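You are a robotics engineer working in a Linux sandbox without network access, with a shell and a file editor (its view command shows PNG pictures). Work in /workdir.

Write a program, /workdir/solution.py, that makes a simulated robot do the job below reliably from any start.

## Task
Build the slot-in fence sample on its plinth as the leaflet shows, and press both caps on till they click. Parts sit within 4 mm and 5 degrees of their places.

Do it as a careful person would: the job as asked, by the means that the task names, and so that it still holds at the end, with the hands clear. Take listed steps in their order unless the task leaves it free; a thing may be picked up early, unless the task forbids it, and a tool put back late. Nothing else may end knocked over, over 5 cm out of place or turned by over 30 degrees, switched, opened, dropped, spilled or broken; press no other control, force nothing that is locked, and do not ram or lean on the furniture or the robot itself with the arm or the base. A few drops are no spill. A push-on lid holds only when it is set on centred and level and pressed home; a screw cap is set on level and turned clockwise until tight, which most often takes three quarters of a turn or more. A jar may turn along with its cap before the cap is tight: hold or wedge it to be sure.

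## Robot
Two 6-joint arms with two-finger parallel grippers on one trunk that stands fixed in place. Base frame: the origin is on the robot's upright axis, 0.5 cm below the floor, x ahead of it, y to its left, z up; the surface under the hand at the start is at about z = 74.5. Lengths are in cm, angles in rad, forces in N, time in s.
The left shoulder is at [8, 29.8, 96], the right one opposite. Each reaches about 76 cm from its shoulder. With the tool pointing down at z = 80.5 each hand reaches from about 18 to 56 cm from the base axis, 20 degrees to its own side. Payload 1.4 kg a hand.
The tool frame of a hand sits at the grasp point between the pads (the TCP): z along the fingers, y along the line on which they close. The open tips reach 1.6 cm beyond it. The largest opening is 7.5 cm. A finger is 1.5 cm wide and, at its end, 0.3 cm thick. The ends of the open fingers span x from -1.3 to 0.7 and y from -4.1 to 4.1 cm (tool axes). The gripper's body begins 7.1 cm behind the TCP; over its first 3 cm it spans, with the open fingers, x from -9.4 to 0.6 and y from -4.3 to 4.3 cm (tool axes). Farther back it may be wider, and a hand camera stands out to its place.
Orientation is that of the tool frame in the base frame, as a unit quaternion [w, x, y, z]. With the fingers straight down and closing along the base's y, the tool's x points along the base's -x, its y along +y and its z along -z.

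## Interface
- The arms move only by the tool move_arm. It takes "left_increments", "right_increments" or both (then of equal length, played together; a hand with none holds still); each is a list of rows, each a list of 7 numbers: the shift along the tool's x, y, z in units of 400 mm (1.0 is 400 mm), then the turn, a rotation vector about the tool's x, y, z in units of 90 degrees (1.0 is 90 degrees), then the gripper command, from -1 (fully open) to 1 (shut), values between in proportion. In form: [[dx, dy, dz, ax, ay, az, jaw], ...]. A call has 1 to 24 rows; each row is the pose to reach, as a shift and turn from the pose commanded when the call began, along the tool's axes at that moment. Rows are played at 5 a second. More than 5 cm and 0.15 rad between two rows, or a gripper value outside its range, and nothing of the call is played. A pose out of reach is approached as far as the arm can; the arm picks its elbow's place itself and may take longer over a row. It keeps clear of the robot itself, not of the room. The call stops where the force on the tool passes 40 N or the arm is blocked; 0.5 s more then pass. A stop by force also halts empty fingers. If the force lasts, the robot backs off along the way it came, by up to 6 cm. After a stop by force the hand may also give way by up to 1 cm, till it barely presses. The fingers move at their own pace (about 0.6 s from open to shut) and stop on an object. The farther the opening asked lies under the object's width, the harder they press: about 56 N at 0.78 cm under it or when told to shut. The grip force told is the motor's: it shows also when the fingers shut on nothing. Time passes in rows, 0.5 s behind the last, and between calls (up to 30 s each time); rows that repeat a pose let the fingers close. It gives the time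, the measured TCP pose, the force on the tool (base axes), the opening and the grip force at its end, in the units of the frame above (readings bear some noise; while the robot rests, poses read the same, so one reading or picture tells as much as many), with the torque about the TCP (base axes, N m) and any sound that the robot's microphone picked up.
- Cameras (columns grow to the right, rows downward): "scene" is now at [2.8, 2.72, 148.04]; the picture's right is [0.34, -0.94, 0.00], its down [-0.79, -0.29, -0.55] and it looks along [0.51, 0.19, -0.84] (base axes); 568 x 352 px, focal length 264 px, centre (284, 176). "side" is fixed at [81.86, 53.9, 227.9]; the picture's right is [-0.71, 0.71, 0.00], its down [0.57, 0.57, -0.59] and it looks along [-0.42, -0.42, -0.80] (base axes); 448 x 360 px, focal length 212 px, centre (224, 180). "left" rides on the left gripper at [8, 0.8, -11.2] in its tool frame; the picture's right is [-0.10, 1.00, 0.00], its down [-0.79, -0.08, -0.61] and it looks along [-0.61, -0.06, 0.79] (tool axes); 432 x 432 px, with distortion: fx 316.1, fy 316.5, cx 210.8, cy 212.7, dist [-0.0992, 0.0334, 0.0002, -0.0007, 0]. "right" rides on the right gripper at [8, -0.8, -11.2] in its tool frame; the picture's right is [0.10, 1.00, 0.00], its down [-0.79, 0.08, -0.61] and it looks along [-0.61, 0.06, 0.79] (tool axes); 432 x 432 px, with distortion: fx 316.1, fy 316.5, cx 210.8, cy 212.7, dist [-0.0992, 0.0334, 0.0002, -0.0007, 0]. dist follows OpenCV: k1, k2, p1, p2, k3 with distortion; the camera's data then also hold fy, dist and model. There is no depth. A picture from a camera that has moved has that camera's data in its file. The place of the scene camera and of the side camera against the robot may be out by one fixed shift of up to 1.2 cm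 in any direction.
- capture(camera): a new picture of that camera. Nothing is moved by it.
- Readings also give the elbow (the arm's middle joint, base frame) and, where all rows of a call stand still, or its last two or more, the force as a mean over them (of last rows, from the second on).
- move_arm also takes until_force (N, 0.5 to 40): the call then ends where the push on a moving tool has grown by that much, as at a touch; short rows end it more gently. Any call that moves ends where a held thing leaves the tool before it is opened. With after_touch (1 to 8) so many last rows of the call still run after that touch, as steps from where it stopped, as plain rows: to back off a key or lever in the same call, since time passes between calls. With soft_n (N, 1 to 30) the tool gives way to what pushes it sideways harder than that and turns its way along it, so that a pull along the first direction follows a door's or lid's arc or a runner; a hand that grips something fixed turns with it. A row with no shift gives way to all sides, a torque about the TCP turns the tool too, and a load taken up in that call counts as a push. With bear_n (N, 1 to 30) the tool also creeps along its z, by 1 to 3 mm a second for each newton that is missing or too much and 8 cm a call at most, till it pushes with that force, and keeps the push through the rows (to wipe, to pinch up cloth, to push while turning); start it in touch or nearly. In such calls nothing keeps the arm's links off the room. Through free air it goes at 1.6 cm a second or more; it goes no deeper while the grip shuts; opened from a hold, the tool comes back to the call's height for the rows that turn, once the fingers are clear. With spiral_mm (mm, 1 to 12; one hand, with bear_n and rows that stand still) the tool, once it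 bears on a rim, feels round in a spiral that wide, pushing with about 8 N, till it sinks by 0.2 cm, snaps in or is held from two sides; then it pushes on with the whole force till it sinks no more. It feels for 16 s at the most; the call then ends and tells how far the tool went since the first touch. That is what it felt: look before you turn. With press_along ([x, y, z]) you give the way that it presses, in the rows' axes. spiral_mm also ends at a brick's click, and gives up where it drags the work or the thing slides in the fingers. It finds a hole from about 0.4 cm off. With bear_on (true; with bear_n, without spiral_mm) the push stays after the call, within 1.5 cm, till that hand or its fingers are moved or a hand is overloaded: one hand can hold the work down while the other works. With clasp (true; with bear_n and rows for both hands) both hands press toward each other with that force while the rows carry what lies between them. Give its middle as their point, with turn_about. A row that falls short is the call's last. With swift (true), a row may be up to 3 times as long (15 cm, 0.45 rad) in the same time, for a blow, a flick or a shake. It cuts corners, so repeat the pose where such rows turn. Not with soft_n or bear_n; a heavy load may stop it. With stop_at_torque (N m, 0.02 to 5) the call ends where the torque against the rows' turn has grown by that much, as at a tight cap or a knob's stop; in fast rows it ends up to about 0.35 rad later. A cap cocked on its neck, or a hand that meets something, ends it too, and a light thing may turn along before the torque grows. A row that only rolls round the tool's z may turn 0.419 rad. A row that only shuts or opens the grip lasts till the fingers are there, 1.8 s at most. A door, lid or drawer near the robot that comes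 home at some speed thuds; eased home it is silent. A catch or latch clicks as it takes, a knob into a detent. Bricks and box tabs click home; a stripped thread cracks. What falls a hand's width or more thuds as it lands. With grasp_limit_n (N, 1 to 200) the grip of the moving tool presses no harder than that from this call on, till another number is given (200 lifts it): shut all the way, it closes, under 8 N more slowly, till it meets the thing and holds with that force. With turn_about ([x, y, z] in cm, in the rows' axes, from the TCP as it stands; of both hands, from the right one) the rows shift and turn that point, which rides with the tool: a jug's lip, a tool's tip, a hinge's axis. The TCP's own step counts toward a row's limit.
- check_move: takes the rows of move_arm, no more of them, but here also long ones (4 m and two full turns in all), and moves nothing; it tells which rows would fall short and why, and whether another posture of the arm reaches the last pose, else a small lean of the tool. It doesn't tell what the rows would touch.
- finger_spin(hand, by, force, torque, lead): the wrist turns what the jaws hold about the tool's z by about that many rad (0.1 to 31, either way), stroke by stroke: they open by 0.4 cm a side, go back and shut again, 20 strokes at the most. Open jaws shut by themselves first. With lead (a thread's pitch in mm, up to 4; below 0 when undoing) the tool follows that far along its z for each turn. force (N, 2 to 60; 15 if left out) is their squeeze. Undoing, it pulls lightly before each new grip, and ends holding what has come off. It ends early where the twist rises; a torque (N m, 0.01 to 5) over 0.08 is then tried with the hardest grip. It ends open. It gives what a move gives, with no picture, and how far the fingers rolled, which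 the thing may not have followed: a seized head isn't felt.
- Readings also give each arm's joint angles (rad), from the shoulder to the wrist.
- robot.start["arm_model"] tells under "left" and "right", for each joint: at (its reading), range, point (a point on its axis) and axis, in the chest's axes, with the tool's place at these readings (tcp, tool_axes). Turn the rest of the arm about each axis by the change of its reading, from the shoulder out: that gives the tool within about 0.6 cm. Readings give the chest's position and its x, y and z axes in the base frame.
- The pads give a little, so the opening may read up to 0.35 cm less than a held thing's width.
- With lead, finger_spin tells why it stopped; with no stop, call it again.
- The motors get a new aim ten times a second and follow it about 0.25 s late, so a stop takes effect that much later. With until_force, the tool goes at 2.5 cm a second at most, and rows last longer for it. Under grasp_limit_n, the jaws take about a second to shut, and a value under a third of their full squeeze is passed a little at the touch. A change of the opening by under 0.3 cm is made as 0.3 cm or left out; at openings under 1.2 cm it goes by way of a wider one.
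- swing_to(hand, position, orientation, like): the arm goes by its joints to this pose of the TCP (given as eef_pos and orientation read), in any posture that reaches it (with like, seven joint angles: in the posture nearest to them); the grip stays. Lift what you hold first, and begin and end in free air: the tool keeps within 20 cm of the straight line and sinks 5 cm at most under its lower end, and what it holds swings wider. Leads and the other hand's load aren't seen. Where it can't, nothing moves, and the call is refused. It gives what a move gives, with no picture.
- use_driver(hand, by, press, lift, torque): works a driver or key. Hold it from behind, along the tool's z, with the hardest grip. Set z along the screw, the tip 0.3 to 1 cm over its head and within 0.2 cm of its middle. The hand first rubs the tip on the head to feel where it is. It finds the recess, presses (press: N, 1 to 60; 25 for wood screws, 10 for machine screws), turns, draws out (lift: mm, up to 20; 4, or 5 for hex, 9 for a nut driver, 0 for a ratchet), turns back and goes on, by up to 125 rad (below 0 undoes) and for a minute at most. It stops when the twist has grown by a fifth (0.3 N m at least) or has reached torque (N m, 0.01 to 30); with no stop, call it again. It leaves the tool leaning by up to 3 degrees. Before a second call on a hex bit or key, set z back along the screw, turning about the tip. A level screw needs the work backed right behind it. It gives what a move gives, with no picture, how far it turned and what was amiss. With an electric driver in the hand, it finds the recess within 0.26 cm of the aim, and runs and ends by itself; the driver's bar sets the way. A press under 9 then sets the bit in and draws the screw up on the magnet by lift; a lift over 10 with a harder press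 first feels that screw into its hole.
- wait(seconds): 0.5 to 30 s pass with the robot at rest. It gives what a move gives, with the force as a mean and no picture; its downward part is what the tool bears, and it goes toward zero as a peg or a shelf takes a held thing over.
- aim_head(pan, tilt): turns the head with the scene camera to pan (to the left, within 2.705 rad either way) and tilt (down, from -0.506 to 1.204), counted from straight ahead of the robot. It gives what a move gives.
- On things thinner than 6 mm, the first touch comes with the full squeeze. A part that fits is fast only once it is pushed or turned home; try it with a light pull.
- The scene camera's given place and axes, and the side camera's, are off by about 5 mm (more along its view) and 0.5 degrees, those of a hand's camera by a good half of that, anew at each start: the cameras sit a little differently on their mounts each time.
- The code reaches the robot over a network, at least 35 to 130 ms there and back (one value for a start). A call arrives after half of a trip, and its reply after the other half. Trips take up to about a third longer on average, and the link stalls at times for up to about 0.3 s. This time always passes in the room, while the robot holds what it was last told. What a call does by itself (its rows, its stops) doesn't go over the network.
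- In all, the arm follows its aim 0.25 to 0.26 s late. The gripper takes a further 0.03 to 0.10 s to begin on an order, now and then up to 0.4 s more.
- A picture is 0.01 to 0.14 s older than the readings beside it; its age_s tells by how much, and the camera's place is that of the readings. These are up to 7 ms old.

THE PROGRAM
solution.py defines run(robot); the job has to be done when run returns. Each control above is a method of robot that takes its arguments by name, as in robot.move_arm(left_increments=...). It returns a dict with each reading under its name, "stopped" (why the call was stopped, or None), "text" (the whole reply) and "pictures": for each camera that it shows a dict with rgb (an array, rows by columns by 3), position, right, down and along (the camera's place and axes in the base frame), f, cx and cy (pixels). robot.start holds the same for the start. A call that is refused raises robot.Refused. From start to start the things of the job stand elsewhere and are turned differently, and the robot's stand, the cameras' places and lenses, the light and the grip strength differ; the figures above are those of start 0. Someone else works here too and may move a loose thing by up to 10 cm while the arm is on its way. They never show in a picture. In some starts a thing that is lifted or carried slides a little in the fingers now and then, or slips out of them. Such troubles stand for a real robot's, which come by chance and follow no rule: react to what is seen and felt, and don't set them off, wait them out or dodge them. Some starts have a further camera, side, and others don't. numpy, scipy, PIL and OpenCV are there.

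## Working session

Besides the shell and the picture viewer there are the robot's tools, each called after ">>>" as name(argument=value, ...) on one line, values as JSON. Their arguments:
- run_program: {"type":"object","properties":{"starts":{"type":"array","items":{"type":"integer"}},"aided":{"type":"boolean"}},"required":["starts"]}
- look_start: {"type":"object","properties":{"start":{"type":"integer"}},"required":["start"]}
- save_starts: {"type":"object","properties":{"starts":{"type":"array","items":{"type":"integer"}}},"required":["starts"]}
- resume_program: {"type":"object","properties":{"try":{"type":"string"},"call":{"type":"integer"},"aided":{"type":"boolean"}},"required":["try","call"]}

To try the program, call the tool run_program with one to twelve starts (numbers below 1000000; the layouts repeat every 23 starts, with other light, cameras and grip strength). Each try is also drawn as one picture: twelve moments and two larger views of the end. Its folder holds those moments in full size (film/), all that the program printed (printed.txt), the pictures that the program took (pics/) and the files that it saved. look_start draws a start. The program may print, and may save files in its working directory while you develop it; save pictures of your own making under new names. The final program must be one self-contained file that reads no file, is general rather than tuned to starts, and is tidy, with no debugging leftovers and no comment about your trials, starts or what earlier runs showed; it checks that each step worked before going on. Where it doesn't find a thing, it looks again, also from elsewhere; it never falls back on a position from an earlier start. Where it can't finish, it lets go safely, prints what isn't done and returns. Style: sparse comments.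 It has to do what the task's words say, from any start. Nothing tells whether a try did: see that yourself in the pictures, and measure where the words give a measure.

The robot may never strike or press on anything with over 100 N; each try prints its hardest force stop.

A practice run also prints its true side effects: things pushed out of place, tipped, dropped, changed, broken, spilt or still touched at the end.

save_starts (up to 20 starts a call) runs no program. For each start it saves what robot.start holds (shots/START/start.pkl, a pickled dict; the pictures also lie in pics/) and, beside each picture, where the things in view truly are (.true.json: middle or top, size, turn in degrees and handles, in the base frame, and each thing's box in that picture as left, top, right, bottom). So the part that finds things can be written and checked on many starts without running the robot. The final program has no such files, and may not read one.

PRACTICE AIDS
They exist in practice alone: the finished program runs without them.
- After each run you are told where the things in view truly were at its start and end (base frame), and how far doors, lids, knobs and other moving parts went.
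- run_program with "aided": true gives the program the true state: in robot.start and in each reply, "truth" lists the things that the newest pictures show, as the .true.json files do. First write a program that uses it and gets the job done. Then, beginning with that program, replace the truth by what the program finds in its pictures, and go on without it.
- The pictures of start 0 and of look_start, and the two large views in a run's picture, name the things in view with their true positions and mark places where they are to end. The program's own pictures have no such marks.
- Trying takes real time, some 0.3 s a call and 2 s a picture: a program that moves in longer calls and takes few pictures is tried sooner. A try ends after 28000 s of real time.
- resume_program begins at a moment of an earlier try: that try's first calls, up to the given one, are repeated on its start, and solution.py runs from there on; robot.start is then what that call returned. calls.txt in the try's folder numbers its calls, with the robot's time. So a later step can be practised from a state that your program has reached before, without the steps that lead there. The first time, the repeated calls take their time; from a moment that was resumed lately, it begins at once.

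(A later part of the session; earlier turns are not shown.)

```bash
cd /workdir; ls; wc -l src/*.py tools/*; cat tools/build.sh; cat src/a_geo.py
```

```text
__pycache__
old
pics
runs
shots
solution.py
src
start0
tools
v
    195 src/a_geo.py
    214 src/b_world.py
    193 src/c_sight.py
    242 src/d_motion.py
    240 src/e_skill.py
    166 src/g_job.py
     14 src/x3.py
     73 src/x4.py
     41 src/x5.py
      8 src/x6.py
     12 src/x7.py
     89 src/z_dev.py
      7 tools/build.sh
     36 tools/c1.py
     35 tools/c2.py
     34 tools/c3.py
     35 tools/c4.py
    342 tools/cal1.pkl
     10 tools/crop.py
     48 tools/dimfit.py
     12 tools/dims.py
   9549 tools/k0.pkl
     19 tools/k1.py
     39 tools/k2.py
      5 tools/k3.py
     19 tools/kin0.py
     28 tools/lib.py
     13 tools/mont.py
      6 tools/moves.py
     39 tools/plan.py
     13 tools/q1.py
      8 tools/q2.py
     10 tools/q3.py
     11 tools/q4.py
     13 tools/q5.py
      8 tools/q6.py
     29 tools/reach.py
      9 tools/show.py
      4 tools/snap.py
     16 tools/stats.py
     26 tools/t1.py
     12 tools/t_kin.py
    108 tools/v0.py
  12030 total
#!/bin/bash
# build.sh [experiment file [checkpoint]]: no argument builds the final program
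cd /workdir; if [ -z "$1" ]; then cat src/[a-g]_*.py > solution.py; else cat src/[a-g]_*.py src/z_dev.py "$1" > solution.py; fi
if [ -n "$2" ]; then python -c "
import base64,zlib,pickle,sys
b=open('runs/$2.pkl','rb').read(); print('\nSAVED=%r'%base64.b64encode(zlib.compress(b))); print('call',pickle.loads(b)['n'],file=sys.stderr)" >> solution.py; fi
python -m py_compile solution.py && wc -l solution.py
"""Builds the slot-in fence sample: posts, rail, slats, rail, caps."""
import itertools

import cv2
import numpy as np
from scipy.spatial import ConvexHull
from scipy.spatial.transform import Rotation

# ---------------------------------------------------------------- geometry

X, Y, UP = np.eye(3)
QUARTER = np.pi / 2
deg = np.radians
norm = np.linalg.norm
inv = np.linalg.inv


def unit(v):
    return np.asarray(v, float) / (norm(v, axis=-1, keepdims=True) + 1e-12)


def rot(v):
    return Rotation.from_rotvec(v).as_matrix()


def rotvec(R):
    return Rotation.from_matrix(R).as_rotvec()


def turn(axis, angle):
    R = np.zeros(np.shape(angle) + (3, 3))
    i, j = (axis + 1) % 3, (axis + 2) % 3
    R[..., axis, axis] = 1
    R[..., i, i] = R[..., j, j] = np.cos(angle)
    R[..., j, i] = np.sin(angle)
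    R[..., i, j] = -R[..., j, i]
    return R


def wrap(a, period=2 * np.pi):
    return (a + period / 2) % period - period / 2


def pose(p=(0, 0, 0), R=np.eye(3)):
    T = np.zeros(np.broadcast_shapes(np.shape(p)[:-1], np.shape(R)[:-2]) + (4, 4))
    T[..., :3, :3], T[..., :3, 3], T[..., 3, 3] = R, p, 1
    return T


def apply(T, points):
    out = np.atleast_2d(points) @ np.swapaxes(T[..., :3, :3], -1, -2) + T[..., None, :3, 3]
    return out if np.ndim(points) > 1 else out[..., 0, :]


def shifted(T, d):
    return pose(T[..., :3, 3] + d, T[..., :3, :3])


def twist(v):
    return pose(v[..., :3], rot(v[..., 3:]))


def gap(A, B):
    D = inv(A) @ B
    return norm(D[..., :3, 3], axis=-1), np.arccos(np.clip((np.trace(D, 0, -1, -2) - 2) / 2, -1, 1))


def between(A, B, n):
    k, D = np.linspace(0, 1, n + 1)[1:, None], inv(A) @ B
    return A @ pose(k * D[:3, 3], rot(k * rotvec(D[:3, :3])))


def heading(v):
    return np.arctan2(v[..., 1], v[..., 0])


def tool_axes(toward, lean=0., roll=0.):
    """Fingers down, leaning by `lean` toward a heading, then rolled about themselves."""
    return turn(2, toward) @ turn(1, -lean) @ np.diag([-1., 1., -1.]) @ turn(2, roll)


def grid(*axes):
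    return np.array(list(itertools.product(*axes)), float)


def box_distance(points, T, half):
    d = np.abs((points - T[:3, 3]) @ T[:3, :3]) - half
    return norm(np.maximum(d, 0), axis=-1) + np.minimum(d.max(-1), 0)


def ball_distance(centres, others, radii):
    return (norm(centres[..., None, :] - others[..., None, :, :], axis=-1) - radii).min(-1)


def faces(corners):
    planes = ConvexHull(corners).equations
    return planes[np.unique(np.round(planes, 5), axis=0, return_index=True)[1]]


def crossed(eye, points, solids, shrink=0.):
    """Which lines from the eye to the points pass through one of the convex solids."""
    out = np.zeros(len(points), bool)
    for planes in solids:
        a = points @ planes[:, :3].T + planes[:, 3] + shrink
        b = eye @ planes[:, :3].T + planes[:, 3] + shrink - a
        t = -a / np.where(b == 0, 1e-12, b)
        out |= np.where(b < 0, t, 0).max(1).clip(0) < np.where(b >= 0, t, 1).min(1).clip(max=1)
    return out


# ---------------------------------------------------------------- the arms' build

SIDE = {'left': 1, 'right': -1}
OTHER = {'left': 'right', 'right': 'left'}
LIMITS = np.array([[-1.9, 1.9], [-1.535, 2.059], [.035, 3.054], [-1.535, 1.535], [.25, 2.89], [-2.059, 2.059]])
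UPPER, FORE, FORE_BEND, LINK = 26.4, np.hypot(24.5, 6.), np.arctan2(6., 24.5), 7.4
WRIST_TO_TCP = np.array([4.4, 0., 16.63])
FULL_OPEN, TIP, FINGER_BALLS = 7.5, 1.6, 22
MASSES = [(1, (0, 0, 13), 1.2), (2, (-5, 0, 13), .9), (3, (-4, 0, 5), .45), (4, (0, 0, 0), .4), (6, (-3, 0, -11), .9)]
LINK_BALLS = [(1, np.array([(0, 0, z, 4.2) for z in (8, 14, 20)])),
              (2, np.array([(0, 0, 0, 5.5), (-5, 0, 1, 4.5)] + [(-6, 0, z, 3.6) for z in (6, 11, 16, 20)])),
              (3, np.array([(0, 0, 0, 3.8), (-6.5, 0, LINK, 3.6), (-3, 0, 3.5, 3.)]))]
ROBOT_BOXES = [(pose([5, 0, 86]), np.array([12.3, 42.3, 2.3])), (pose([-3.8, 0, 120]), np.array([3., 3., 32.]))]


def shoulder(hand):
    return np.array([6., 30. * SIDE[hand], 96.])


def frames(hand, q):
    """The frames of the six joints and of the tool, for one posture or many."""
    q, s = np.asarray(q, float), SIDE[hand]
    steps = [(2, -s * q[..., 0], [2., 0, 0]), (1, q[..., 1], [0, 0, UPPER]), (1, q[..., 2], [-6., 0, 24.5]),
             (1, q[..., 3], [0, 0, LINK]), (0, s * (QUARTER - q[..., 4]), [0., 0, 0]), (2, -s * q[..., 5], WRIST_TO_TCP)]
    R, p, out = np.eye(3), shoulder(hand), []
    for axis, angle, link in steps:
        R = R @ turn(axis, angle)
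        out.append(pose(p, R))
        p = p + R @ link
    return out + [pose(p, R)]


def tool_at(hand, q):
    return frames(hand, q)[-1]


def solve(hand, T):
    """Elbow-up joint angles for tool poses, and the room left in rad (below 0: out of reach)."""
    s, R = SIDE[hand], T[..., :3, :3]
    w = T[..., :3, 3] - R @ WRIST_TO_TCP - shoulder(hand)
    toward = heading(w)
    R = turn(2, -toward) @ R
    pitch = np.arctan2(R[..., 0, 2], R[..., 2, 2]) % (2 * np.pi)
    tilt = np.arcsin(np.clip(-R[..., 1, 2], -1, 1))
    R = turn(0, -tilt) @ turn(1, -pitch) @ R
    r, h = np.hypot(w[..., 0], w[..., 1]) - 2. - LINK * np.sin(pitch), w[..., 2] - LINK * np.cos(pitch)
    c = (r * r + h * h - UPPER ** 2 - FORE ** 2) / (2 * UPPER * FORE)
    bend = np.arccos(np.clip(c, -1, 1))
    q2 = np.arctan2(r, h) - np.arctan2(FORE * np.sin(bend), UPPER + FORE * np.cos(bend))
    q3 = bend + FORE_BEND
    q = np.stack([-s * toward, q2, q3, pitch - q2 - q3, QUARTER - s * tilt, -s * heading(R[..., 0])], -1)
    return q, np.minimum(np.minimum(q - LIMITS[:, 0], LIMITS[:, 1] - q).min(-1), .96 - c)


def torques(hand, q, loads):
    """The joint torques (N m) from loads, each given as (frame, point in it, force in base axes)."""
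    F, s = np.array(frames(hand, q)), SIDE[hand]
    axes = F[np.arange(6), :3, (2, 1, 1, 1, 0, 2)] * np.array([-s, 1, 1, 1, -s, -s])[:, None]
    return sum((axes * np.cross(apply(F[k], point) - F[:6, :3, 3], force)).sum(1) * (np.arange(6) <= k) / 100
               for k, point, force in loads)


def weight_torques(hand, q):
    return torques(hand, q, [(k, centre, -9.81 * mass * UP) for k, centre, mass in MASSES])


def hand_balls(hand, width):
    """Balls (x, y, z, radius) that fill the hand, in the tool frame."""
    finger = [(-.3, .15, 1.3, .3), (.3, .15, 1.3, .3), (-1.2, .3, 0, .4), (.3, .3, 0, .4), (0, .5, -1.8, .55),
              (-2.2, .5, -1.8, .55), (-.2, .8, -3.6, .8), (-3.6, .8, -3.6, .8), (-.4, 1., -5.6, 1.),
              (-3.4, 1., -5.6, 1.), (-6.4, 1., -5.8, 1.)]
    balls = [(x, s * (width / 2 + y), z, r) for x, y, z, r in finger for s in (1, -1)]
    balls += [(x, y, -8.2, 1.3) for x in (-8.3, -5.7, -3.1, -.5) for y in (-3.3, 0, 3.3)]
    balls += [(-4.4, 0, z, 3.2) for z in (-11.5, -15, -18.5)]
    side = .8 * SIDE[hand]
    return np.array(balls + [(8.8, side, -12.3, 2.2), (5.2, side, -13, 1.2), (2.8, side, -13, 1.2), (.4, side, -13, 1.2)])


def arm_balls(hand, q, in_hand):
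    """Centres (..., n, 3) and radii of the hand's balls followed by the links' balls."""
    F = frames(hand, q)
    groups = [(6, in_hand)] + LINK_BALLS
    return np.concatenate([apply(F[k], b[:, :3]) for k, b in groups], -2), np.concatenate([b[:, 3] for _, b in groups])
```

```bash
cd /workdir; cat src/b_world.py
```

```text
# ---------------------------------------------------------------- the parts, at nominal size

SOCKET_X, SOCKET_TOP, SOCKET_FLOOR = 11., 5.5, 2.7
POST_HALF, POST_LENGTH, FOOT, GROOVE_HALF, WEB_HALF = 2., 22.7, 3.1, 1., .87
BAR_LENGTH, BAR_THICK, SLAT_HEIGHT = 19.9, 1.8, 3.
CAP_HALF, CAP_HEIGHT, SKIRT, CAP_DEPTH = 2.34, 2.2, 1.2, .9
BEVEL = .055
POST_TOP = SOCKET_FLOOR + POST_LENGTH
STACK = ['rail', 'larch', 'larch', 'larch', 'teal', 'larch', 'rail']


def span(half, middle=0.):
    return middle - half, middle + half


def ring(x, y, z):
    c = [(x[0], y[0], z), (x[1], y[0], z), (x[1], y[1], z), (x[0], y[1], z)]
    return [(c[i - 1], c[i]) for i in range(4)]


def uprights(x, y, z):
    return [((a, b, z[0]), (a, b, z[1])) for a in x for b in y]


def wires(x, y, z):
    return ring(x, y, z[0]) + ring(x, y, z[1]) + uprights(x, y, z)


class Shape:
    """Convex solids, and edges: the `tinted` ones bound faces of the part's own colour."""

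    def __init__(self, solids, tinted, plain=()):
        self.solids = [faces(corners) for corners in solids]
        self.edges = np.array(list(tinted) + list(plain), float)
        self.tinted = np.arange(len(self.edges)) < len(tinted)
        corners = np.concatenate(solids)
        self.middle, self.half = (corners.max(0) + corners.min(0)) / 2, np.ptp(corners, axis=0) / 2
        slender = self.half.max() > 4 * np.median(self.half)
        self.ends = (abs(unit(self.edges[:, 1] - self.edges[:, 0]))[:, self.half.argmax()] < .5) & slender


def plinth_shape():
    board = span(17.05), span(6.02), (.49, 2.26)
    solids, plain = [grid(*board)], ring(span(5.5), (-5.1, -3.1), 2.28)
    for x in (-SOCKET_X, SOCKET_X):
        plate, socket = (span(4.02, x), span(4.02), (2.26, 2.68)), (span(2.45, x), span(2.45), (2.68, SOCKET_TOP))
        solids += [grid(*plate), grid(*socket[:2], (2.68, SOCKET_TOP - .1))]
        plain += ring(*plate[:2], 2.68) + uprights(*socket) + ring(*socket[:2], SOCKET_TOP)
    return Shape(solids, wires(*board), plain)


def post_shape():
    w, low, top = span(POST_HALF - BEVEL), BEVEL - POST_LENGTH / 2, POST_LENGTH / 2 - BEVEL
    foot, z = (w, w, (low, low + FOOT - BEVEL)), (low + FOOT - BEVEL, top)
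    flanges = [(w, (GROOVE_HALF, w[1]), z), (w, (w[0], -GROOVE_HALF), z)]
    solids = [grid(*b) for b in flanges + [foot, (span(WEB_HALF), span(GROOVE_HALF), z)]]
    tinted = ring(w, w, z[0]) + uprights(w, w, z) + [e for f in flanges for e in ring(*f[:2], top)]
    return Shape(solids, tinted, uprights(*foot) + ring(w, w, low))


def bar_shape(height):
    box = span(BAR_LENGTH / 2 - BEVEL / 2), span(BAR_THICK / 2 - BEVEL), span(height / 2 - BEVEL)
    return Shape([grid(*box)], wires(*box))


def cap_shape():
    w, low = span(CAP_HALF), -CAP_HEIGHT / 2
    skirt, apex = (w, w, (low, low + SKIRT)), (0, 0, -low)
    return Shape([np.vstack([grid(*skirt), apex])], wires(*skirt) + [(c, apex) for c in grid(w, w, [low + SKIRT])])


def finger_corners(width, side):
    corners = [(.6, 0, TIP), (-.3, 0, TIP), (.6, .3, TIP), (-.3, .3, TIP), (.7, 0, -5.9), (-5.6, 0, -5.9), (.7, 2.5, -5.9),
               (-5.6, 2.5, -5.9)]
    return (np.array(corners) + [0, width / 2, 0]) * [1, side, 1]


SHAPES = {'plinth': plinth_shape(), 'post': post_shape(), 'rail': bar_shape(BAR_THICK), 'larch': bar_shape(SLAT_HEIGHT),
          'teal': bar_shape(SLAT_HEIGHT), 'cap': cap_shape()}
PLINTH_BOXES = [((0, 0, 1.35), (17.1, 6.1, 1.35))] + [((x, 0, 4), (2.5, 2.5, 1.5)) for x in (-SOCKET_X, SOCKET_X)]
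HAND_SOLIDS = [faces(grid(*b)) for b in [((-9.8, 1.6), span(5.), (-10, -6)), (span(3.6, -4.4), span(3.6), (-21, -10))]]
CAMERA_SOLID = faces(grid((0, 11), span(2.8), (-15, -10)))
LINK_SOLIDS = [(1, faces(grid(span(4.5), span(4.5), (0, 31)))), (2, faces(grid((-10, 3), span(4.5), (-4, 27)))),
               (3, faces(grid((-10, 4), span(4), (-4, 11))))]


# ---------------------------------------------------------------- what is believed about the world

JOINT_ERRORS = {'offset': deg([1.5, 1.5, 1.5, 3, 3, 3]), 'gain': [.01, .02, .01, .008, .008, .004],
                'sag': [1e-6, .002, .002, .007, .008, .008], 'sine': [.004] * 6, 'cosine': [.004] * 6,
                'backlash': [.001] * 6, 'slop': [.0015, .0015, .002, .003, .003, .003]}
USUAL_BACKLASH = np.array([-.0025, -.001, 0, 0, -.0005, -.002])
USUAL_POSTURE = np.array([.4, .5, 1.5, .4, QUARTER, 0])


class Thing:
    def __init__(self, kind, slot):
        self.kind, self.slot, self.shape = kind, slot, SHAPES[kind]
        self.on, self.at, self.scaled = None, np.eye(4), np.zeros(3)


class World:
    """One Gaussian belief over the arms' and cameras' errors, the parts' size, the table and every part's pose."""

    def __init__(self, table):
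        self.x, self.P = np.zeros(0), np.zeros((0, 0))
        self.slots = {'size': self.extend([.05], 1.), 'table': self.extend([.9], table),
                      'scene': self.extend([.8, .8, .8, .01, .01, .01])}
        for hand in SIDE:
            self.slots[hand, 'camera'] = self.extend([.25, .25, .45, .005, .005, .005])
            for name, sigma in JOINT_ERRORS.items():
                self.slots[hand, name] = self.extend(sigma, USUAL_BACKLASH if name == 'backlash' else 0.)
        self.things = [Thing(kind, self.extend([1e-4] * 6)) for kind in ['plinth', 'post', 'post', *STACK, 'cap', 'cap']]
        self.plinth, self.fixtures = self.things[0], list(ROBOT_BOXES)
        self.q, self.way, self.opening, self.mount = {}, {hand: np.zeros(6) for hand in SIDE}, {}, {}

    def extend(self, sigma, value=0.):
        n = len(self.x)
        self.x, self.P = np.r_[self.x, value + np.zeros(len(sigma))], np.pad(self.P, (0, len(sigma)))
        self.doubt(slice(n, None), sigma)
        return slice(n, len(self.x))

    def doubt(self, slot, sigma):
        self.P[slot, slot] += np.diag(np.square(sigma)) if np.ndim(sigma) == 1 else sigma

    def get(self, name, x=None):
        return (self.x if x is None else x)[..., self.slots[name]]

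    @property
    def size(self):
        return self.get('size')[0]

    @property
    def table(self):
        return self.get('table')[0]

    def moved(self, hand, q):
        """Takes new joint readings; the unexplained part of the arm's error fades with the way travelled."""
        step = q - self.q.get(hand, q)
        self.q[hand] = q
        self.way[hand] = np.clip(self.way[hand] + step / .002, -1, 1)
        slot, keep = self.slots[hand, 'slop'], np.exp(-norm(step) / 1.5 - .1 * (abs(step) > .001))
        self.x[slot] *= keep
        self.P[slot] *= keep[:, None]
        self.P[:, slot] *= keep
        self.doubt(slot, np.sqrt(1 - keep ** 2) * JOINT_ERRORS['slop'])

    def joint_error(self, hand, q, x=None):
        factors = 1, q - USUAL_POSTURE, weight_torques(hand, q), np.sin(2 * q), np.cos(2 * q), self.way[hand], 1
        return sum(self.get((hand, name), x) * f for name, f in zip(JOINT_ERRORS, factors))

    def posture(self, hand, x=None):
        return self.q[hand] + self.joint_error(hand, self.q[hand], x)

    def frame(self, name, x=None):
        if name in SIDE:
            return tool_at(name, self.posture(name, x))
        return pose(self.get('table', x) * UP) if name == 'table' else self.place(self.plinth, x)

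    def local(self, thing, x=None):
        d, at = (self.x if x is None else x)[..., thing.slot], thing.at
        return pose(at[:3, 3] + d[..., :3] + self.get('size', x) * thing.scaled, rot(d[..., 3:]) @ at[:3, :3])

    def place(self, thing, x=None):
        return self.frame(thing.on, x) @ self.local(thing, x)

    def reach(self, hand, T):
        """As solve, with the room that is left to the true joints and to their commands alike."""
        q, room = solve(hand, T)
        commanded = q - self.get((hand, 'offset'))
        spare = np.minimum(commanded - LIMITS[:, 0], LIMITS[:, 1] - commanded).min(-1)
        return q, np.minimum(room, np.minimum(spare, .96 - np.cos(commanded[..., 2] - FORE_BEND)))

    def spread(self, measure):
        """The standard deviations of what a function of the state gives."""
        L = np.linalg.cholesky(self.P + 1e-14 * np.eye(len(self.x)))
        return norm(measure(self.x + 1e-3 * L.T) - measure(self.x), axis=0) / 1e-3

    def loosen(self, thing, sigma, lengthwise=0.):
        """Allows for the part having moved by this much, and along its length by more."""
        along = np.r_[self.local(thing)[:3, thing.shape.half.argmax()], 0, 0, 0] * lengthwise * thing.shape.ends.any()
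        self.doubt(thing.slot, np.diag(np.square(sigma)) + np.outer(along, along))

    def put(self, thing, on, at, sigma, scaled=(0, 0, 0)):
        """Starts a part's pose afresh: `at` in the frame `on`, plus an offset that scales with the parts."""
        thing.on, thing.at, thing.scaled = on, at, np.array(scaled, float)
        self.x[thing.slot] = self.P[thing.slot] = self.P[:, thing.slot] = 0
        self.doubt(thing.slot, sigma)

    def put_on_table(self, thing, T, spread, swing):
        R, shape = resting(T[:3, :3]), thing.shape
        height = 0. if thing is self.plinth else abs(R[2]) @ shape.half
        self.put(thing, 'table', pose(T[:3, 3] * [1, 1, 0], R), [spread, spread, .01, .001, .001, swing], height * UP)

    def known(self, kind=None):
        return [t for t in self.things if t.on and kind in (None, t.kind)]

    def held(self, hand):
        return next((t for t in self.things if t.on == hand), None)

    def boxes(self, thing):
        T, s = self.place(thing), self.size
        if thing is not self.plinth:
            return [(T, thing.shape.half * s)]
        return [(T @ pose(s * np.array(middle)), s * np.array(half)) for middle, half in PLINTH_BOXES]


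def resting(R):
    """The nearest orientation with one of the part's axes upright."""
    k = abs(R[2]).argmax()
    axis = np.cross(R[:, k] * np.sign(R[2, k]), UP)
    return rot(unit(axis) * np.arcsin(norm(axis))) @ R
```

```bash
cd /workdir; cat src/c_sight.py
```

```text
# ---------------------------------------------------------------- seeing

EDGE_NOISE, EDGE_BIAS, MODEL_ERROR = .45, .3, .025
BINS = 12


def ramp(v, low, high):
    return np.clip((v - low) / (high - low), 0, 1).astype(np.float32)


def sample(image, u):
    u = np.float32(u).reshape(len(u), -1, 2)
    return cv2.remap(image, u[..., 0], u[..., 1], cv2.INTER_LINEAR, borderMode=cv2.BORDER_REPLICATE)


class View:
    """A picture, with the means to fit the parts' edges to it and so to correct the world."""

    def __init__(self, world, camera, picture):
        self.world, self.camera, self.rng = world, camera, np.random.default_rng(0)
        axes = np.c_[picture['right'], picture['down'], picture['along']]
        self.given = pose(picture['position'], Rotation.from_matrix(axes).as_matrix())
        self.f = np.array([picture['f'], picture.get('fy', picture['f'])])
        self.centre, self.dist = np.array([picture['cx'], picture['cy']]) - .5, picture.get('dist', (0, 0))
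        self.rgb = np.float32(picture['rgb'])
        self.extent = np.array(self.rgb.shape[1::-1])
        upper = self.rgb[:self.extent[1] * 2 // 3].reshape(-1, 3)
        light = upper.sum(1)
        white = np.median(upper[(light >= np.percentile(light, 55)) & (light <= np.percentile(light, 95))], 0)
        self.rgb *= 160 / np.maximum(white, 20)
        r, g, b = np.log(cv2.GaussianBlur(self.rgb, (0, 0), .7) + 12).transpose(2, 0, 1)
        level = np.exp((r + g + b) / 3) - 12
        orange, teal = ramp(r - b, .25, .5) * ramp(r - g, .05, .16), ramp(g - r, .12, .35)
        dark, grey = ramp(level, 130, 75), ramp(np.maximum(abs(r - b), abs(r - g)), .35, .2)
        self.like = {'larch': orange, 'cap': orange, 'teal': teal, 'post': dark * grey, 'plinth': dark,
                     'rail': grey * ramp(level, 35, 60)}
        self.slopes = None

    def eye(self, x=None):
        w = self.world
        if self.camera in SIDE:
            return w.frame(self.camera, x) @ w.mount[self.camera] @ twist(w.get((self.camera, 'camera'), x))
        d = w.get('scene', x)
        return shifted(self.given @ twist(d * [0, 0, 0, 1, 1, 1]), d[..., :3])

    def seen_as(self, thing, x=None):
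        """Takes the part's nominal shape into the camera's frame."""
        scale = self.world.get('size', x)
        return inv(self.eye(x)) @ self.world.place(thing, x) @ pose(R=scale[..., None] * np.eye(3))

    def pixels(self, D, points):
        p = apply(D, points)
        xy = p[..., :2] / np.maximum(p[..., 2:], 1)
        r = (xy ** 2).sum(-1, keepdims=True).clip(max=1.5)
        return xy * (1 + self.dist[0] * r + self.dist[1] * r * r) * self.f + self.centre

    def screens(self, thing):
        """What may hide a part: (camera frame to its frame, its solids)."""
        w, eye = self.world, self.eye()
        out = [(inv(self.seen_as(t)), t.shape.solids) for t in w.known() if t is not thing]
        return out + [(inv(T) @ eye, solids) for hand in SIDE for T, solids in arm_solids(w, hand, hand != self.camera)]

    def marks(self, thing, D, screens, edges=True, most=40):
        """Points along the part's visible edges: edge index, place, pixel, normal (outward), whether on the outline."""
        E, solids, Di = thing.shape.edges, thing.shape.solids, inv(D)
        lengths = norm(self.pixels(D, E[:, 0]) - self.pixels(D, E[:, 1]), axis=1)
        counts = (lengths * edges / np.where(thing.shape.ends, 3, 5)).astype(int).clip(0, most)
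        e = np.repeat(np.arange(len(E)), counts)
        t = (np.arange(len(e)) - np.repeat(np.cumsum(counts) - counts, counts) + .5) / counts[e]
        points = E[e, 0] + t[:, None] * (E[e, 1] - E[e, 0])
        u, p = self.pixels(D, points), apply(D, points)
        ok = (u > 4).all(1) & (u < self.extent - 5).all(1) & (p[:, 2] > 4)
        ok[ok] = ~crossed(Di[:3, 3], points[ok], solids, .04)
        for T, others in screens:
            ok[ok] = ~crossed(T[:3, 3], apply(T, p[ok]), others, .04)
        e, points, u, p = e[ok], points[ok], u[ok], p[ok]
        n = unit(self.pixels(D, points + .01 * unit(E[e, 1] - E[e, 0])) - u)[:, ::-1] * [-1, 1]
        beside = np.c_[n, 0 * e] * p[:, 2:] * 1.2 / self.f[0]
        plus, minus = (crossed(Di[:3, 3], apply(Di, 3 * (p + s * beside)), solids) for s in (1, -1))
        return e, points, u, np.where((plus & ~minus)[:, None], -n, n), plus != minus

    def snap(self, thing, e, u, n, outline, reach):
        """The offset along each normal to the likeliest edge in the picture, and whether there is one."""
        d = np.arange(-int(reach.max()) - 3, int(reach.max()) + 4)
        line, along = u[:, None] + d[:, None] * n[:, None], n[:, None, ::-1] * [-1, 1]
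        colour = sum(sample(self.rgb, line + k * along) for k in (-1.5, 0, 1.5)) / 3
        g = norm(colour[:, 2:] - colour[:, :-2], axis=-1)
        before, peak, after = g[:, :-2], g[:, 1:-1], g[:, 2:]
        strength = peak / (colour[:, 2:-2].mean(-1) + 25)
        like = sample(self.like[thing.kind], line)
        inner, outer = like[:, :-4], like[:, 4:]
        fits = np.where(outline[:, None], inner * (1 - .6 * outer), np.maximum(inner, outer))
        fits = np.where(thing.shape.tinted[e, None], fits, 1)
        score = strength / (strength + .3) * (.1 + fits) * np.exp(-(d[2:-2] / reach[:, None]) ** 2)
        score *= (peak > before) & (peak >= after) & (strength > .12) & (fits > .15) & (abs(d[2:-2]) <= reach[:, None] + .5)
        best = np.arange(len(u)), score.argmax(1)
        fine = .5 * (before - after) / np.minimum(before - 2 * peak + after, -1e-6)
        return (d[2:-2] + fine)[best], score[best] > 0

    def evidence(self, thing, e, u, n, outline, radius):
        """How well the picture bears out these marks, for every shift of them up to a radius."""
        if self.slopes is None:
            log = np.log(cv2.GaussianBlur(self.rgb, (0, 0), .8) + 20)
            gx, gy = cv2.Sobel(log, -1, 1, 0) / 8, cv2.Sobel(log, -1, 0, 1) / 8
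            across = [norm(gx * np.cos(a) + gy * np.sin(a), axis=-1) for a in np.arange(BINS) * np.pi / BINS]
            clean = [np.float32(across[k] - 1.5 * across[k - BINS // 2]).clip(0) for k in range(BINS)]
            self.slopes = [cv2.GaussianBlur(m / (m + .04), (0, 0), 1.) for m in clean]

        def around(image, at):
            return cv2.getRectSubPix(image, (2 * radius + 1,) * 2, tuple(np.round(at)))

        like, total = self.like[thing.kind], 0
        for tinted, at, normal, rim in zip(thing.shape.tinted[e], u, n, outline):
            edge = around(self.slopes[int(round(heading(normal) * BINS / np.pi)) % BINS], at)
            if tinted and rim:
                inner = around(like, at - 2 * normal)
                edge = edge * (.3 + .7 * inner) + .5 * (inner - around(like, at + 3 * normal))
            total = total + edge
        return total / max(len(u), 1)

    def coarse(self, thing, L, marks):
        """Tries poses drawn from the belief, each at every shift; gives the state (in units of L) that matches best."""
        x0 = self.world.x
        e, points, u0, n, outline = (part[::len(part) // 70 + 1] for part in marks)
        J = (self.pixels(self.seen_as(thing, x0 + 1e-3 * L.T), points) - u0) / 1e-3
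        mean = J.mean(1)
        C = mean.T @ mean + np.eye(2)
        radius = int(min(3.5 * np.sqrt(C.diagonal().max()) + 2, 90))
        shifts = np.stack(np.meshgrid(*[np.arange(-radius, radius + 1)] * 2), -1)
        prior = .004 * ((shifts @ inv(C)) * shifts).sum(-1)
        best, z = -np.inf, np.zeros(len(x0))
        warp = np.sqrt(((J - mean[:, None]) ** 2).sum(0).mean())
        for spread in (1., .5, .25):
            for trial in z + spread * self.rng.normal(size=(int(np.clip(8 * warp, 2, 40)), len(z))) * (warp > .5):
                u = self.pixels(self.seen_as(thing, x0 + L @ (trial - mean @ inv(C) @ mean.T @ trial)), points)
                score = self.evidence(thing, e, u, n, outline, radius) - prior
                if score.max() > best:
                    best, z, goal = score.max(), trial, np.round(u) + shifts.reshape(-1, 2)[score.argmax()]
        A, z = J.reshape(len(x0), -1).T / np.sqrt(len(e) / 4), np.zeros(len(x0))
        for _ in range(4):
            miss = (goal - self.pixels(self.seen_as(thing, x0 + L @ z), points)).ravel() / np.sqrt(len(e) / 4)
            z = z + np.linalg.solve(np.eye(len(z)) + A.T @ A, A.T @ miss - z)
        return z

    def fit(self, thing, need=.5, least=14):
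        """Fits one part. True: found, and the world is corrected. False: not where it was thought. None: not in view."""
        screens, ends = self.screens(thing), thing.shape.ends
        found = self.match(thing, ~ends, screens, need, least)
        if found and ends.any():
            self.match(thing, ends, screens, need, 6)
        return found

    def match(self, thing, edges, screens, need, least):
        w = self.world
        marks = e, points, u, n, _ = self.marks(thing, self.seen_as(thing), screens, edges)
        if len(e) < least:
            return None
        L = np.linalg.cholesky(w.P + 1e-14 * np.eye(len(w.x)))
        sigma = norm(((self.pixels(self.seen_as(thing, w.x + 1e-3 * L.T), points) - u) * n).sum(-1), axis=0).max() / 1e-3
        z = self.coarse(thing, L, marks) if sigma > 2.5 else np.zeros(len(w.x))
        for reach in np.minimum((7, 4, 2.5, 2), 2 + 3 * sigma):
            D = self.seen_as(thing, w.x + L @ z)
            e, points, u, n, outline = self.marks(thing, D, screens, edges)
            if len(e) < least:
                return False
            offset, found = self.snap(thing, e, u, n, outline, np.full(len(e), reach))
            J = ((self.pixels(self.seen_as(thing, w.x + L @ z + 1e-3 * L.T), points) - u) * n).sum(-1).T / 1e-3
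            goal, member = offset + J @ z, e == np.unique(e)[:, None]
            bias = EDGE_BIAS ** 2 + (MODEL_ERROR * self.f[0] / np.median(apply(D, points)[:, 2])) ** 2
            for _ in range(4):
                weight = found / (1 + ((goal - J @ z) / (.3 * reach)) ** 2) ** (1 if reach > 3 else 2) / EDGE_NOISE ** 2
                both = np.c_[J, goal]
                sums = (member * weight) @ both
                H = (both.T * weight) @ both - (sums.T / (member @ weight + 1 / bias)) @ sums
                information = np.eye(len(z)) + H[:-1, :-1]
                z = np.linalg.solve(information, H[:-1, -1])
        agree = found & (abs(goal - J @ z) < .6 + 2 * np.sqrt(bias))
        telling = outline if outline.sum() >= least / 2 else np.ones(len(e), bool)
        self.last = dict(u=u, n=n, offset=goal - J @ z, agree=agree, found=found, e=e, z=z @ z, sigma=sigma, support=agree[telling].mean())  # DEV
        if agree[telling].mean() < need or z @ z > 30:
            return False
        w.x, w.P = w.x + L @ z, L @ np.linalg.solve(information, L.T)
        return True


def arm_solids(world, hand, whole=True):
    F = frames(hand, world.posture(hand))
    solids = HAND_SOLIDS + [faces(finger_corners(world.opening[hand], side)) for side in (1, -1)]
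    if not whole:
        return [(F[6], solids)]
    return [(F[6], solids + [CAMERA_SOLID])] + [(F[k], [planes]) for k, planes in LINK_SOLIDS]
```

```bash
cd /workdir; cat src/d_motion.py
```

```text
# ---------------------------------------------------------------- moving

STIFFNESS = np.array([80., 80., 80., 10., 10., 10.])
FRICTION = np.array([.004, .007, .007, .009, .008, .006])
LOCAL_LAG = np.array([.0015, .002, .002, .004, .002, .002])
WEIGHTS = {'post': 2.4, 'rail': 1., 'larch': .6, 'teal': .6, 'cap': .4}
LEVERS = np.array([1., 1., .8, .5, .4, .3])
SHAKE = np.linspace([2.2, 2., -2., 3., 3., 3.], [.9, .9, -.9, 1., 1., 1.], 14) * (-1) ** np.arange(14)[:, None]


class Trouble(Exception):
    """A step did not go as it should."""


def read_pose(reply, hand):
    w, x, y, z = reply[hand + '_orientation']
    return pose(reply[hand + '_eef_pos'], Rotation.from_quat([x, y, z, w]).as_matrix())


def in_steps(hand, postures, step, swing):
    """Fills in postures between the given ones, so that the tool moves and turns by no more than this in a step."""
    out = []
    for a, b in zip(postures, postures[1:]):
        for n in itertools.count(1):
            T = tool_at(hand, np.linspace(a, b, n + 1))
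            moved, turned = gap(T[:-1], T[1:])
            if moved.max() <= step and turned.max() <= swing:
                break
        out += list(np.linspace(a, b, n + 1)[1:])
    return np.array(out)


def part_balls(thing, T, size):
    half = thing.shape.half * size
    radius = np.sort(half)[:2].mean() if thing.kind != 'cap' else half[2]
    centres = grid(*[np.linspace(-max(h - radius, 0), max(h - radius, 0), int(np.ceil(h / radius * 1.3 - .6))) for h in half])
    return np.c_[apply(T, centres), np.full(len(centres), radius * 1.15)]


def laden_balls(world, hand):
    balls, held = hand_balls(hand, world.opening[hand] if world.held(hand) else FULL_OPEN), world.held(hand)
    return np.r_[balls, part_balls(held, world.local(held), world.size)] if held else balls


class Space:
    """The room that one arm has among all that is known; `others` are postures of the other arm to keep clear of."""

    def __init__(self, world, hand, others=(), skip=(), balls=None):
        self.hand, self.table = hand, world.table
        self.balls = laden_balls(world, hand) if balls is None else balls
        self.boxes = world.fixtures + [box for t in world.known() if t not in skip and t.on not in SIDE for box in world.boxes(t)]
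        self.others = [arm_balls(OTHER[hand], q, laden_balls(world, OTHER[hand])) for q in others]

    def clearance(self, q, floor=0.):
        centres, radii = arm_balls(self.hand, q, self.balls)
        d = centres[..., 2] - self.table + floor
        for T, half in self.boxes:
            d = np.minimum(d, box_distance(centres, T, half))
        for other in self.others:
            d = np.minimum(d, ball_distance(centres, *other) - .5)
        return (d - radii).min(-1)

    def route(self, start, goal, margin, rng):
        """Postures that lead from start to goal, found by growing a tree from either end; None if there are none."""
        ends = np.array([start, goal])
        allowed = self.clearance(ends) - .1

        def free(a, b):
            Q = np.linspace(a, b, 2 + int(norm((b - a) * LEVERS) / .025))
            need = np.minimum(margin, (allowed + 4 * norm((Q[:, None] - ends) * LEVERS, axis=-1)).min(1))
            solved, room = solve(self.hand, tool_at(self.hand, Q))
            return (room > -.02).all() and abs(solved - Q).max() < .01 and (self.clearance(Q) > need).all()

        def grow(tree, target, limit):
            way = min(tree, key=lambda way: norm((way[-1] - target) * LEVERS))
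            q = way[-1] + (target - way[-1]) * min(1, limit / (norm((target - way[-1]) * LEVERS) + 1e-9))
            if free(way[-1], q):
                tree.append(way + [q])
                return tree[-1]

        if free(start, goal):
            return [start, goal]
        trees = [[start]], [[goal]]
        for k in range(900):
            target = ends[rng.integers(2)] + rng.normal(0, rng.choice([.15, .4, .8]), 6)
            near = grow(trees[k % 2], target.clip(LIMITS[:, 0] + .05, LIMITS[:, 1] - .05), .3)
            far = near and grow(trees[1 - k % 2], near[-1], 9.)
            if far:
                way = (far + near[-2::-1]) if k % 2 else (near + far[-2::-1])
                short = way[:1]
                while len(way) > 1:
                    way = way[next(j for j in range(len(way) - 1, 0, -1) if j == 1 or free(way[0], way[j])):]
                    short.append(way[0])
                return short
        return None


class Lag:
    """Learns how far each joint stays behind its command, through friction, its own weight and the load's."""

    def __init__(self):
        ones, weights = np.ones(6), np.array(list(WEIGHTS.values()))
        self.x = np.r_[np.tile(np.r_[FRICTION, .05 * ones, 0 * ones, 0 * ones], 2), weights]
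        self.P = np.diag(np.r_[np.tile(np.r_[.4 * FRICTION, .04 * ones, .03 * ones, .001 * ones], 2), .1 * weights + .4] ** 2)

    def terms(self, hand, q, way, load):
        A, first, sag = np.zeros((6, len(self.x))), 24 * (hand == 'right'), weight_torques(hand, q) / STIFFNESS
        A[:, first:first + 24] = np.hstack([np.diag(way), np.diag(way * abs(sag)), np.diag(sag), np.eye(6)])
        if load:
            A[:, 48 + list(WEIGHTS).index(load[0])] = torques(hand, q, [(6, load[1], UP)]) / STIFFNESS
        return A

    def expect(self, *case):
        return self.terms(*case) @ self.x

    def forget(self, hand):
        """Drops what held only near the posture that the arm is leaving."""
        local = np.arange(18, 24) + 24 * (hand == 'right')
        self.x[local] = self.P[local] = self.P[:, local] = 0
        self.P[local, local] = LOCAL_LAG ** 2

    def learn(self, lag, noise, joints, *case):
        A = self.terms(*case)[joints]
        miss, S = lag[joints] - A @ self.x, A @ self.P @ A.T
        S += np.diag(np.maximum(noise ** 2, miss ** 2 / 4 - S.diagonal()))
        K = self.P @ A.T @ inv(S)
        self.x, self.P = self.x + K @ miss, self.P - K @ A @ self.P


class Body:
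    """Moves the arms to true poses, allowing for their errors and for their soft, sticking joints."""

    def __init__(self, robot, world):
        self.robot, self.world, self.rng, self.lag = robot, world, np.random.default_rng(0), Lag()
        self.take(robot.start)
        self.aim, self.unsure = dict(world.q), set(SIDE)
        self.jaw, self.way = {hand: -1. for hand in SIDE}, {hand: np.zeros(6) for hand in SIDE}

    def take(self, reply):
        self.reply = reply
        for hand in SIDE:
            self.world.moved(hand, np.delete(reply[hand + '_joint angles'], 2))
            self.world.opening[hand] = reply[hand + '_opening']

    def load(self, hand):
        held = self.world.held(hand)
        return held and (held.kind, self.world.local(held)[:3, 3])

    def strain(self, hand, q, push):
        """How far the joints give when the held part, or else the fingertips, push down with this force."""
        load = self.load(hand)
        return torques(hand, q, [(6, load[1] if load else TIP * UP, -push * UP)]) / STIFFNESS if push else 0.

    def anchor(self, hand):
        """Rows count from the commanded pose, which is not told. Commanding a pose outright makes it known."""
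        q = self.world.q[hand]
        T = tool_at(hand, q)
        try:
            self.take(self.robot.swing_to(hand=hand, position=T[:3, 3].tolist(), like=np.insert(q, 2, 0).tolist(),
                                          orientation=np.roll(Rotation.from_matrix(T[:3, :3]).as_quat(), 1).tolist()))
        except self.robot.Refused:
            return
        self.aim[hand] = q
        self.unsure.discard(hand)

    def play(self, hand, aims, **options):
        """Commands these postures row by row."""
        aims = in_steps(hand, [self.aim[hand], *aims], 4.8, .14)
        for first in range(0, len(aims), 24):
            part = aims[first:first + 24]
            D = inv(tool_at(hand, self.aim[hand])) @ tool_at(hand, part)
            rows = np.c_[D[:, :3, 3] / 40, rotvec(D[:, :3, :3]) / QUARTER, np.full(len(D), self.jaw[hand])]
            self.take(self.robot.move_arm(**{hand + '_increments': rows.tolist()}, **options))
            self.aim[hand] = part[-1]
            if self.reply['stopped'] or any(hand + ' hand' in key for key in self.reply):
                self.aim[hand] = self.world.q[hand]
                self.unsure.add(hand)
                raise Trouble(f'the {hand} arm was stopped: ' + (self.reply['stopped'] or 'out of reach'))

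    def follow(self, hand, postures, push=None):
        """Goes through true postures, aiming each joint beyond its goal by its lag. `push`: N downward, when in touch."""
        w, load, aims = self.world, self.load(hand), []
        at, way, run = w.posture(hand), self.way[hand], np.zeros(6)
        for q, force in zip(postures, np.zeros(len(postures)) + (0. if push is None else push)):
            step = np.where(abs(q - at) > .002, q - at, 0)
            run = np.where(step * run < 0, step, run + step)
            way, at = np.where(step, np.sign(step), way), at + step
            error = w.joint_error(hand, q) + w.get((hand, 'backlash')) * np.where(run, way - w.way[hand], 0)
            aims.append(q - error + self.lag.expect(hand, q, way, load) + self.strain(hand, q, force))
        self.way[hand] = way
        self.play(hand, aims + aims[-1:])
        w.way[hand] = np.where(abs(run) > .008, way, w.way[hand])
        if push is None and abs(run).max() > .015:
            self.lag.learn(self.aim[hand] - w.q[hand], .0045, abs(run) > .015, hand, at, way, load)

    def straight(self, hand, poses, step):
        poses, path = [self.world.frame(hand), *poses], []
        for A, B in zip(poses, poses[1:]):
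            far, turned = gap(A, B)
            path += list(between(A, B, 1 + int(max(far, turned * 16) / step)))
        Q, room = solve(hand, np.array(path))
        if room.min() < -.02:
            raise Trouble('a straight move is out of reach')
        return Q

    def line(self, hand, *poses, step=1.5, push=None):
        self.follow(hand, self.straight(hand, poses, step), push)

    def settle(self, hand, T, push=None):
        """Goes to a pose close by with a fading shake, which leaves each joint in the middle of its friction."""
        w, q, load, still = self.world, self.straight(hand, [T], 9.)[-1], self.load(hand), np.zeros(6)
        rest = self.lag.expect(hand, q, still, load)
        friction = np.maximum(self.lag.expect(hand, q, still + 1, load) - rest, FRICTION / 2)
        aim = q - w.joint_error(hand, q) + rest + self.strain(hand, q, push)
        self.way[hand] = still
        self.play(hand, [*(aim + SHAKE * friction), aim])
        if push is None:
            self.lag.learn(aim - w.q[hand], .0014, still == 0, hand, q, still, load)

    def travel(self, hand, goal, space, margin):
        """Goes round all that is in the way. False if no way is found."""
        way = space.route(self.world.posture(hand), goal, margin, self.rng)
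        if way is None:
            return False
        if hand in self.unsure:
            self.anchor(hand)
        self.lag.forget(hand)
        step = 3. if self.world.held(hand) else 4.
        legs = [in_steps(hand, leg, step, step / 30) for leg in zip(way, way[1:])]
        self.follow(hand, np.concatenate([np.r_[leg, leg[-1:]] for leg in legs]))
        return True

    def spread(self, hand, width):
        """Sets the opening for the moves to come."""
        self.jaw[hand] = float(np.clip(1 - 2 * width / FULL_OPEN, -1, 1))

    def grip(self, hand, width, **options):
        self.spread(hand, width)
        self.play(hand, [self.aim[hand]] * 2, **options)
        return self.world.opening[hand]
```

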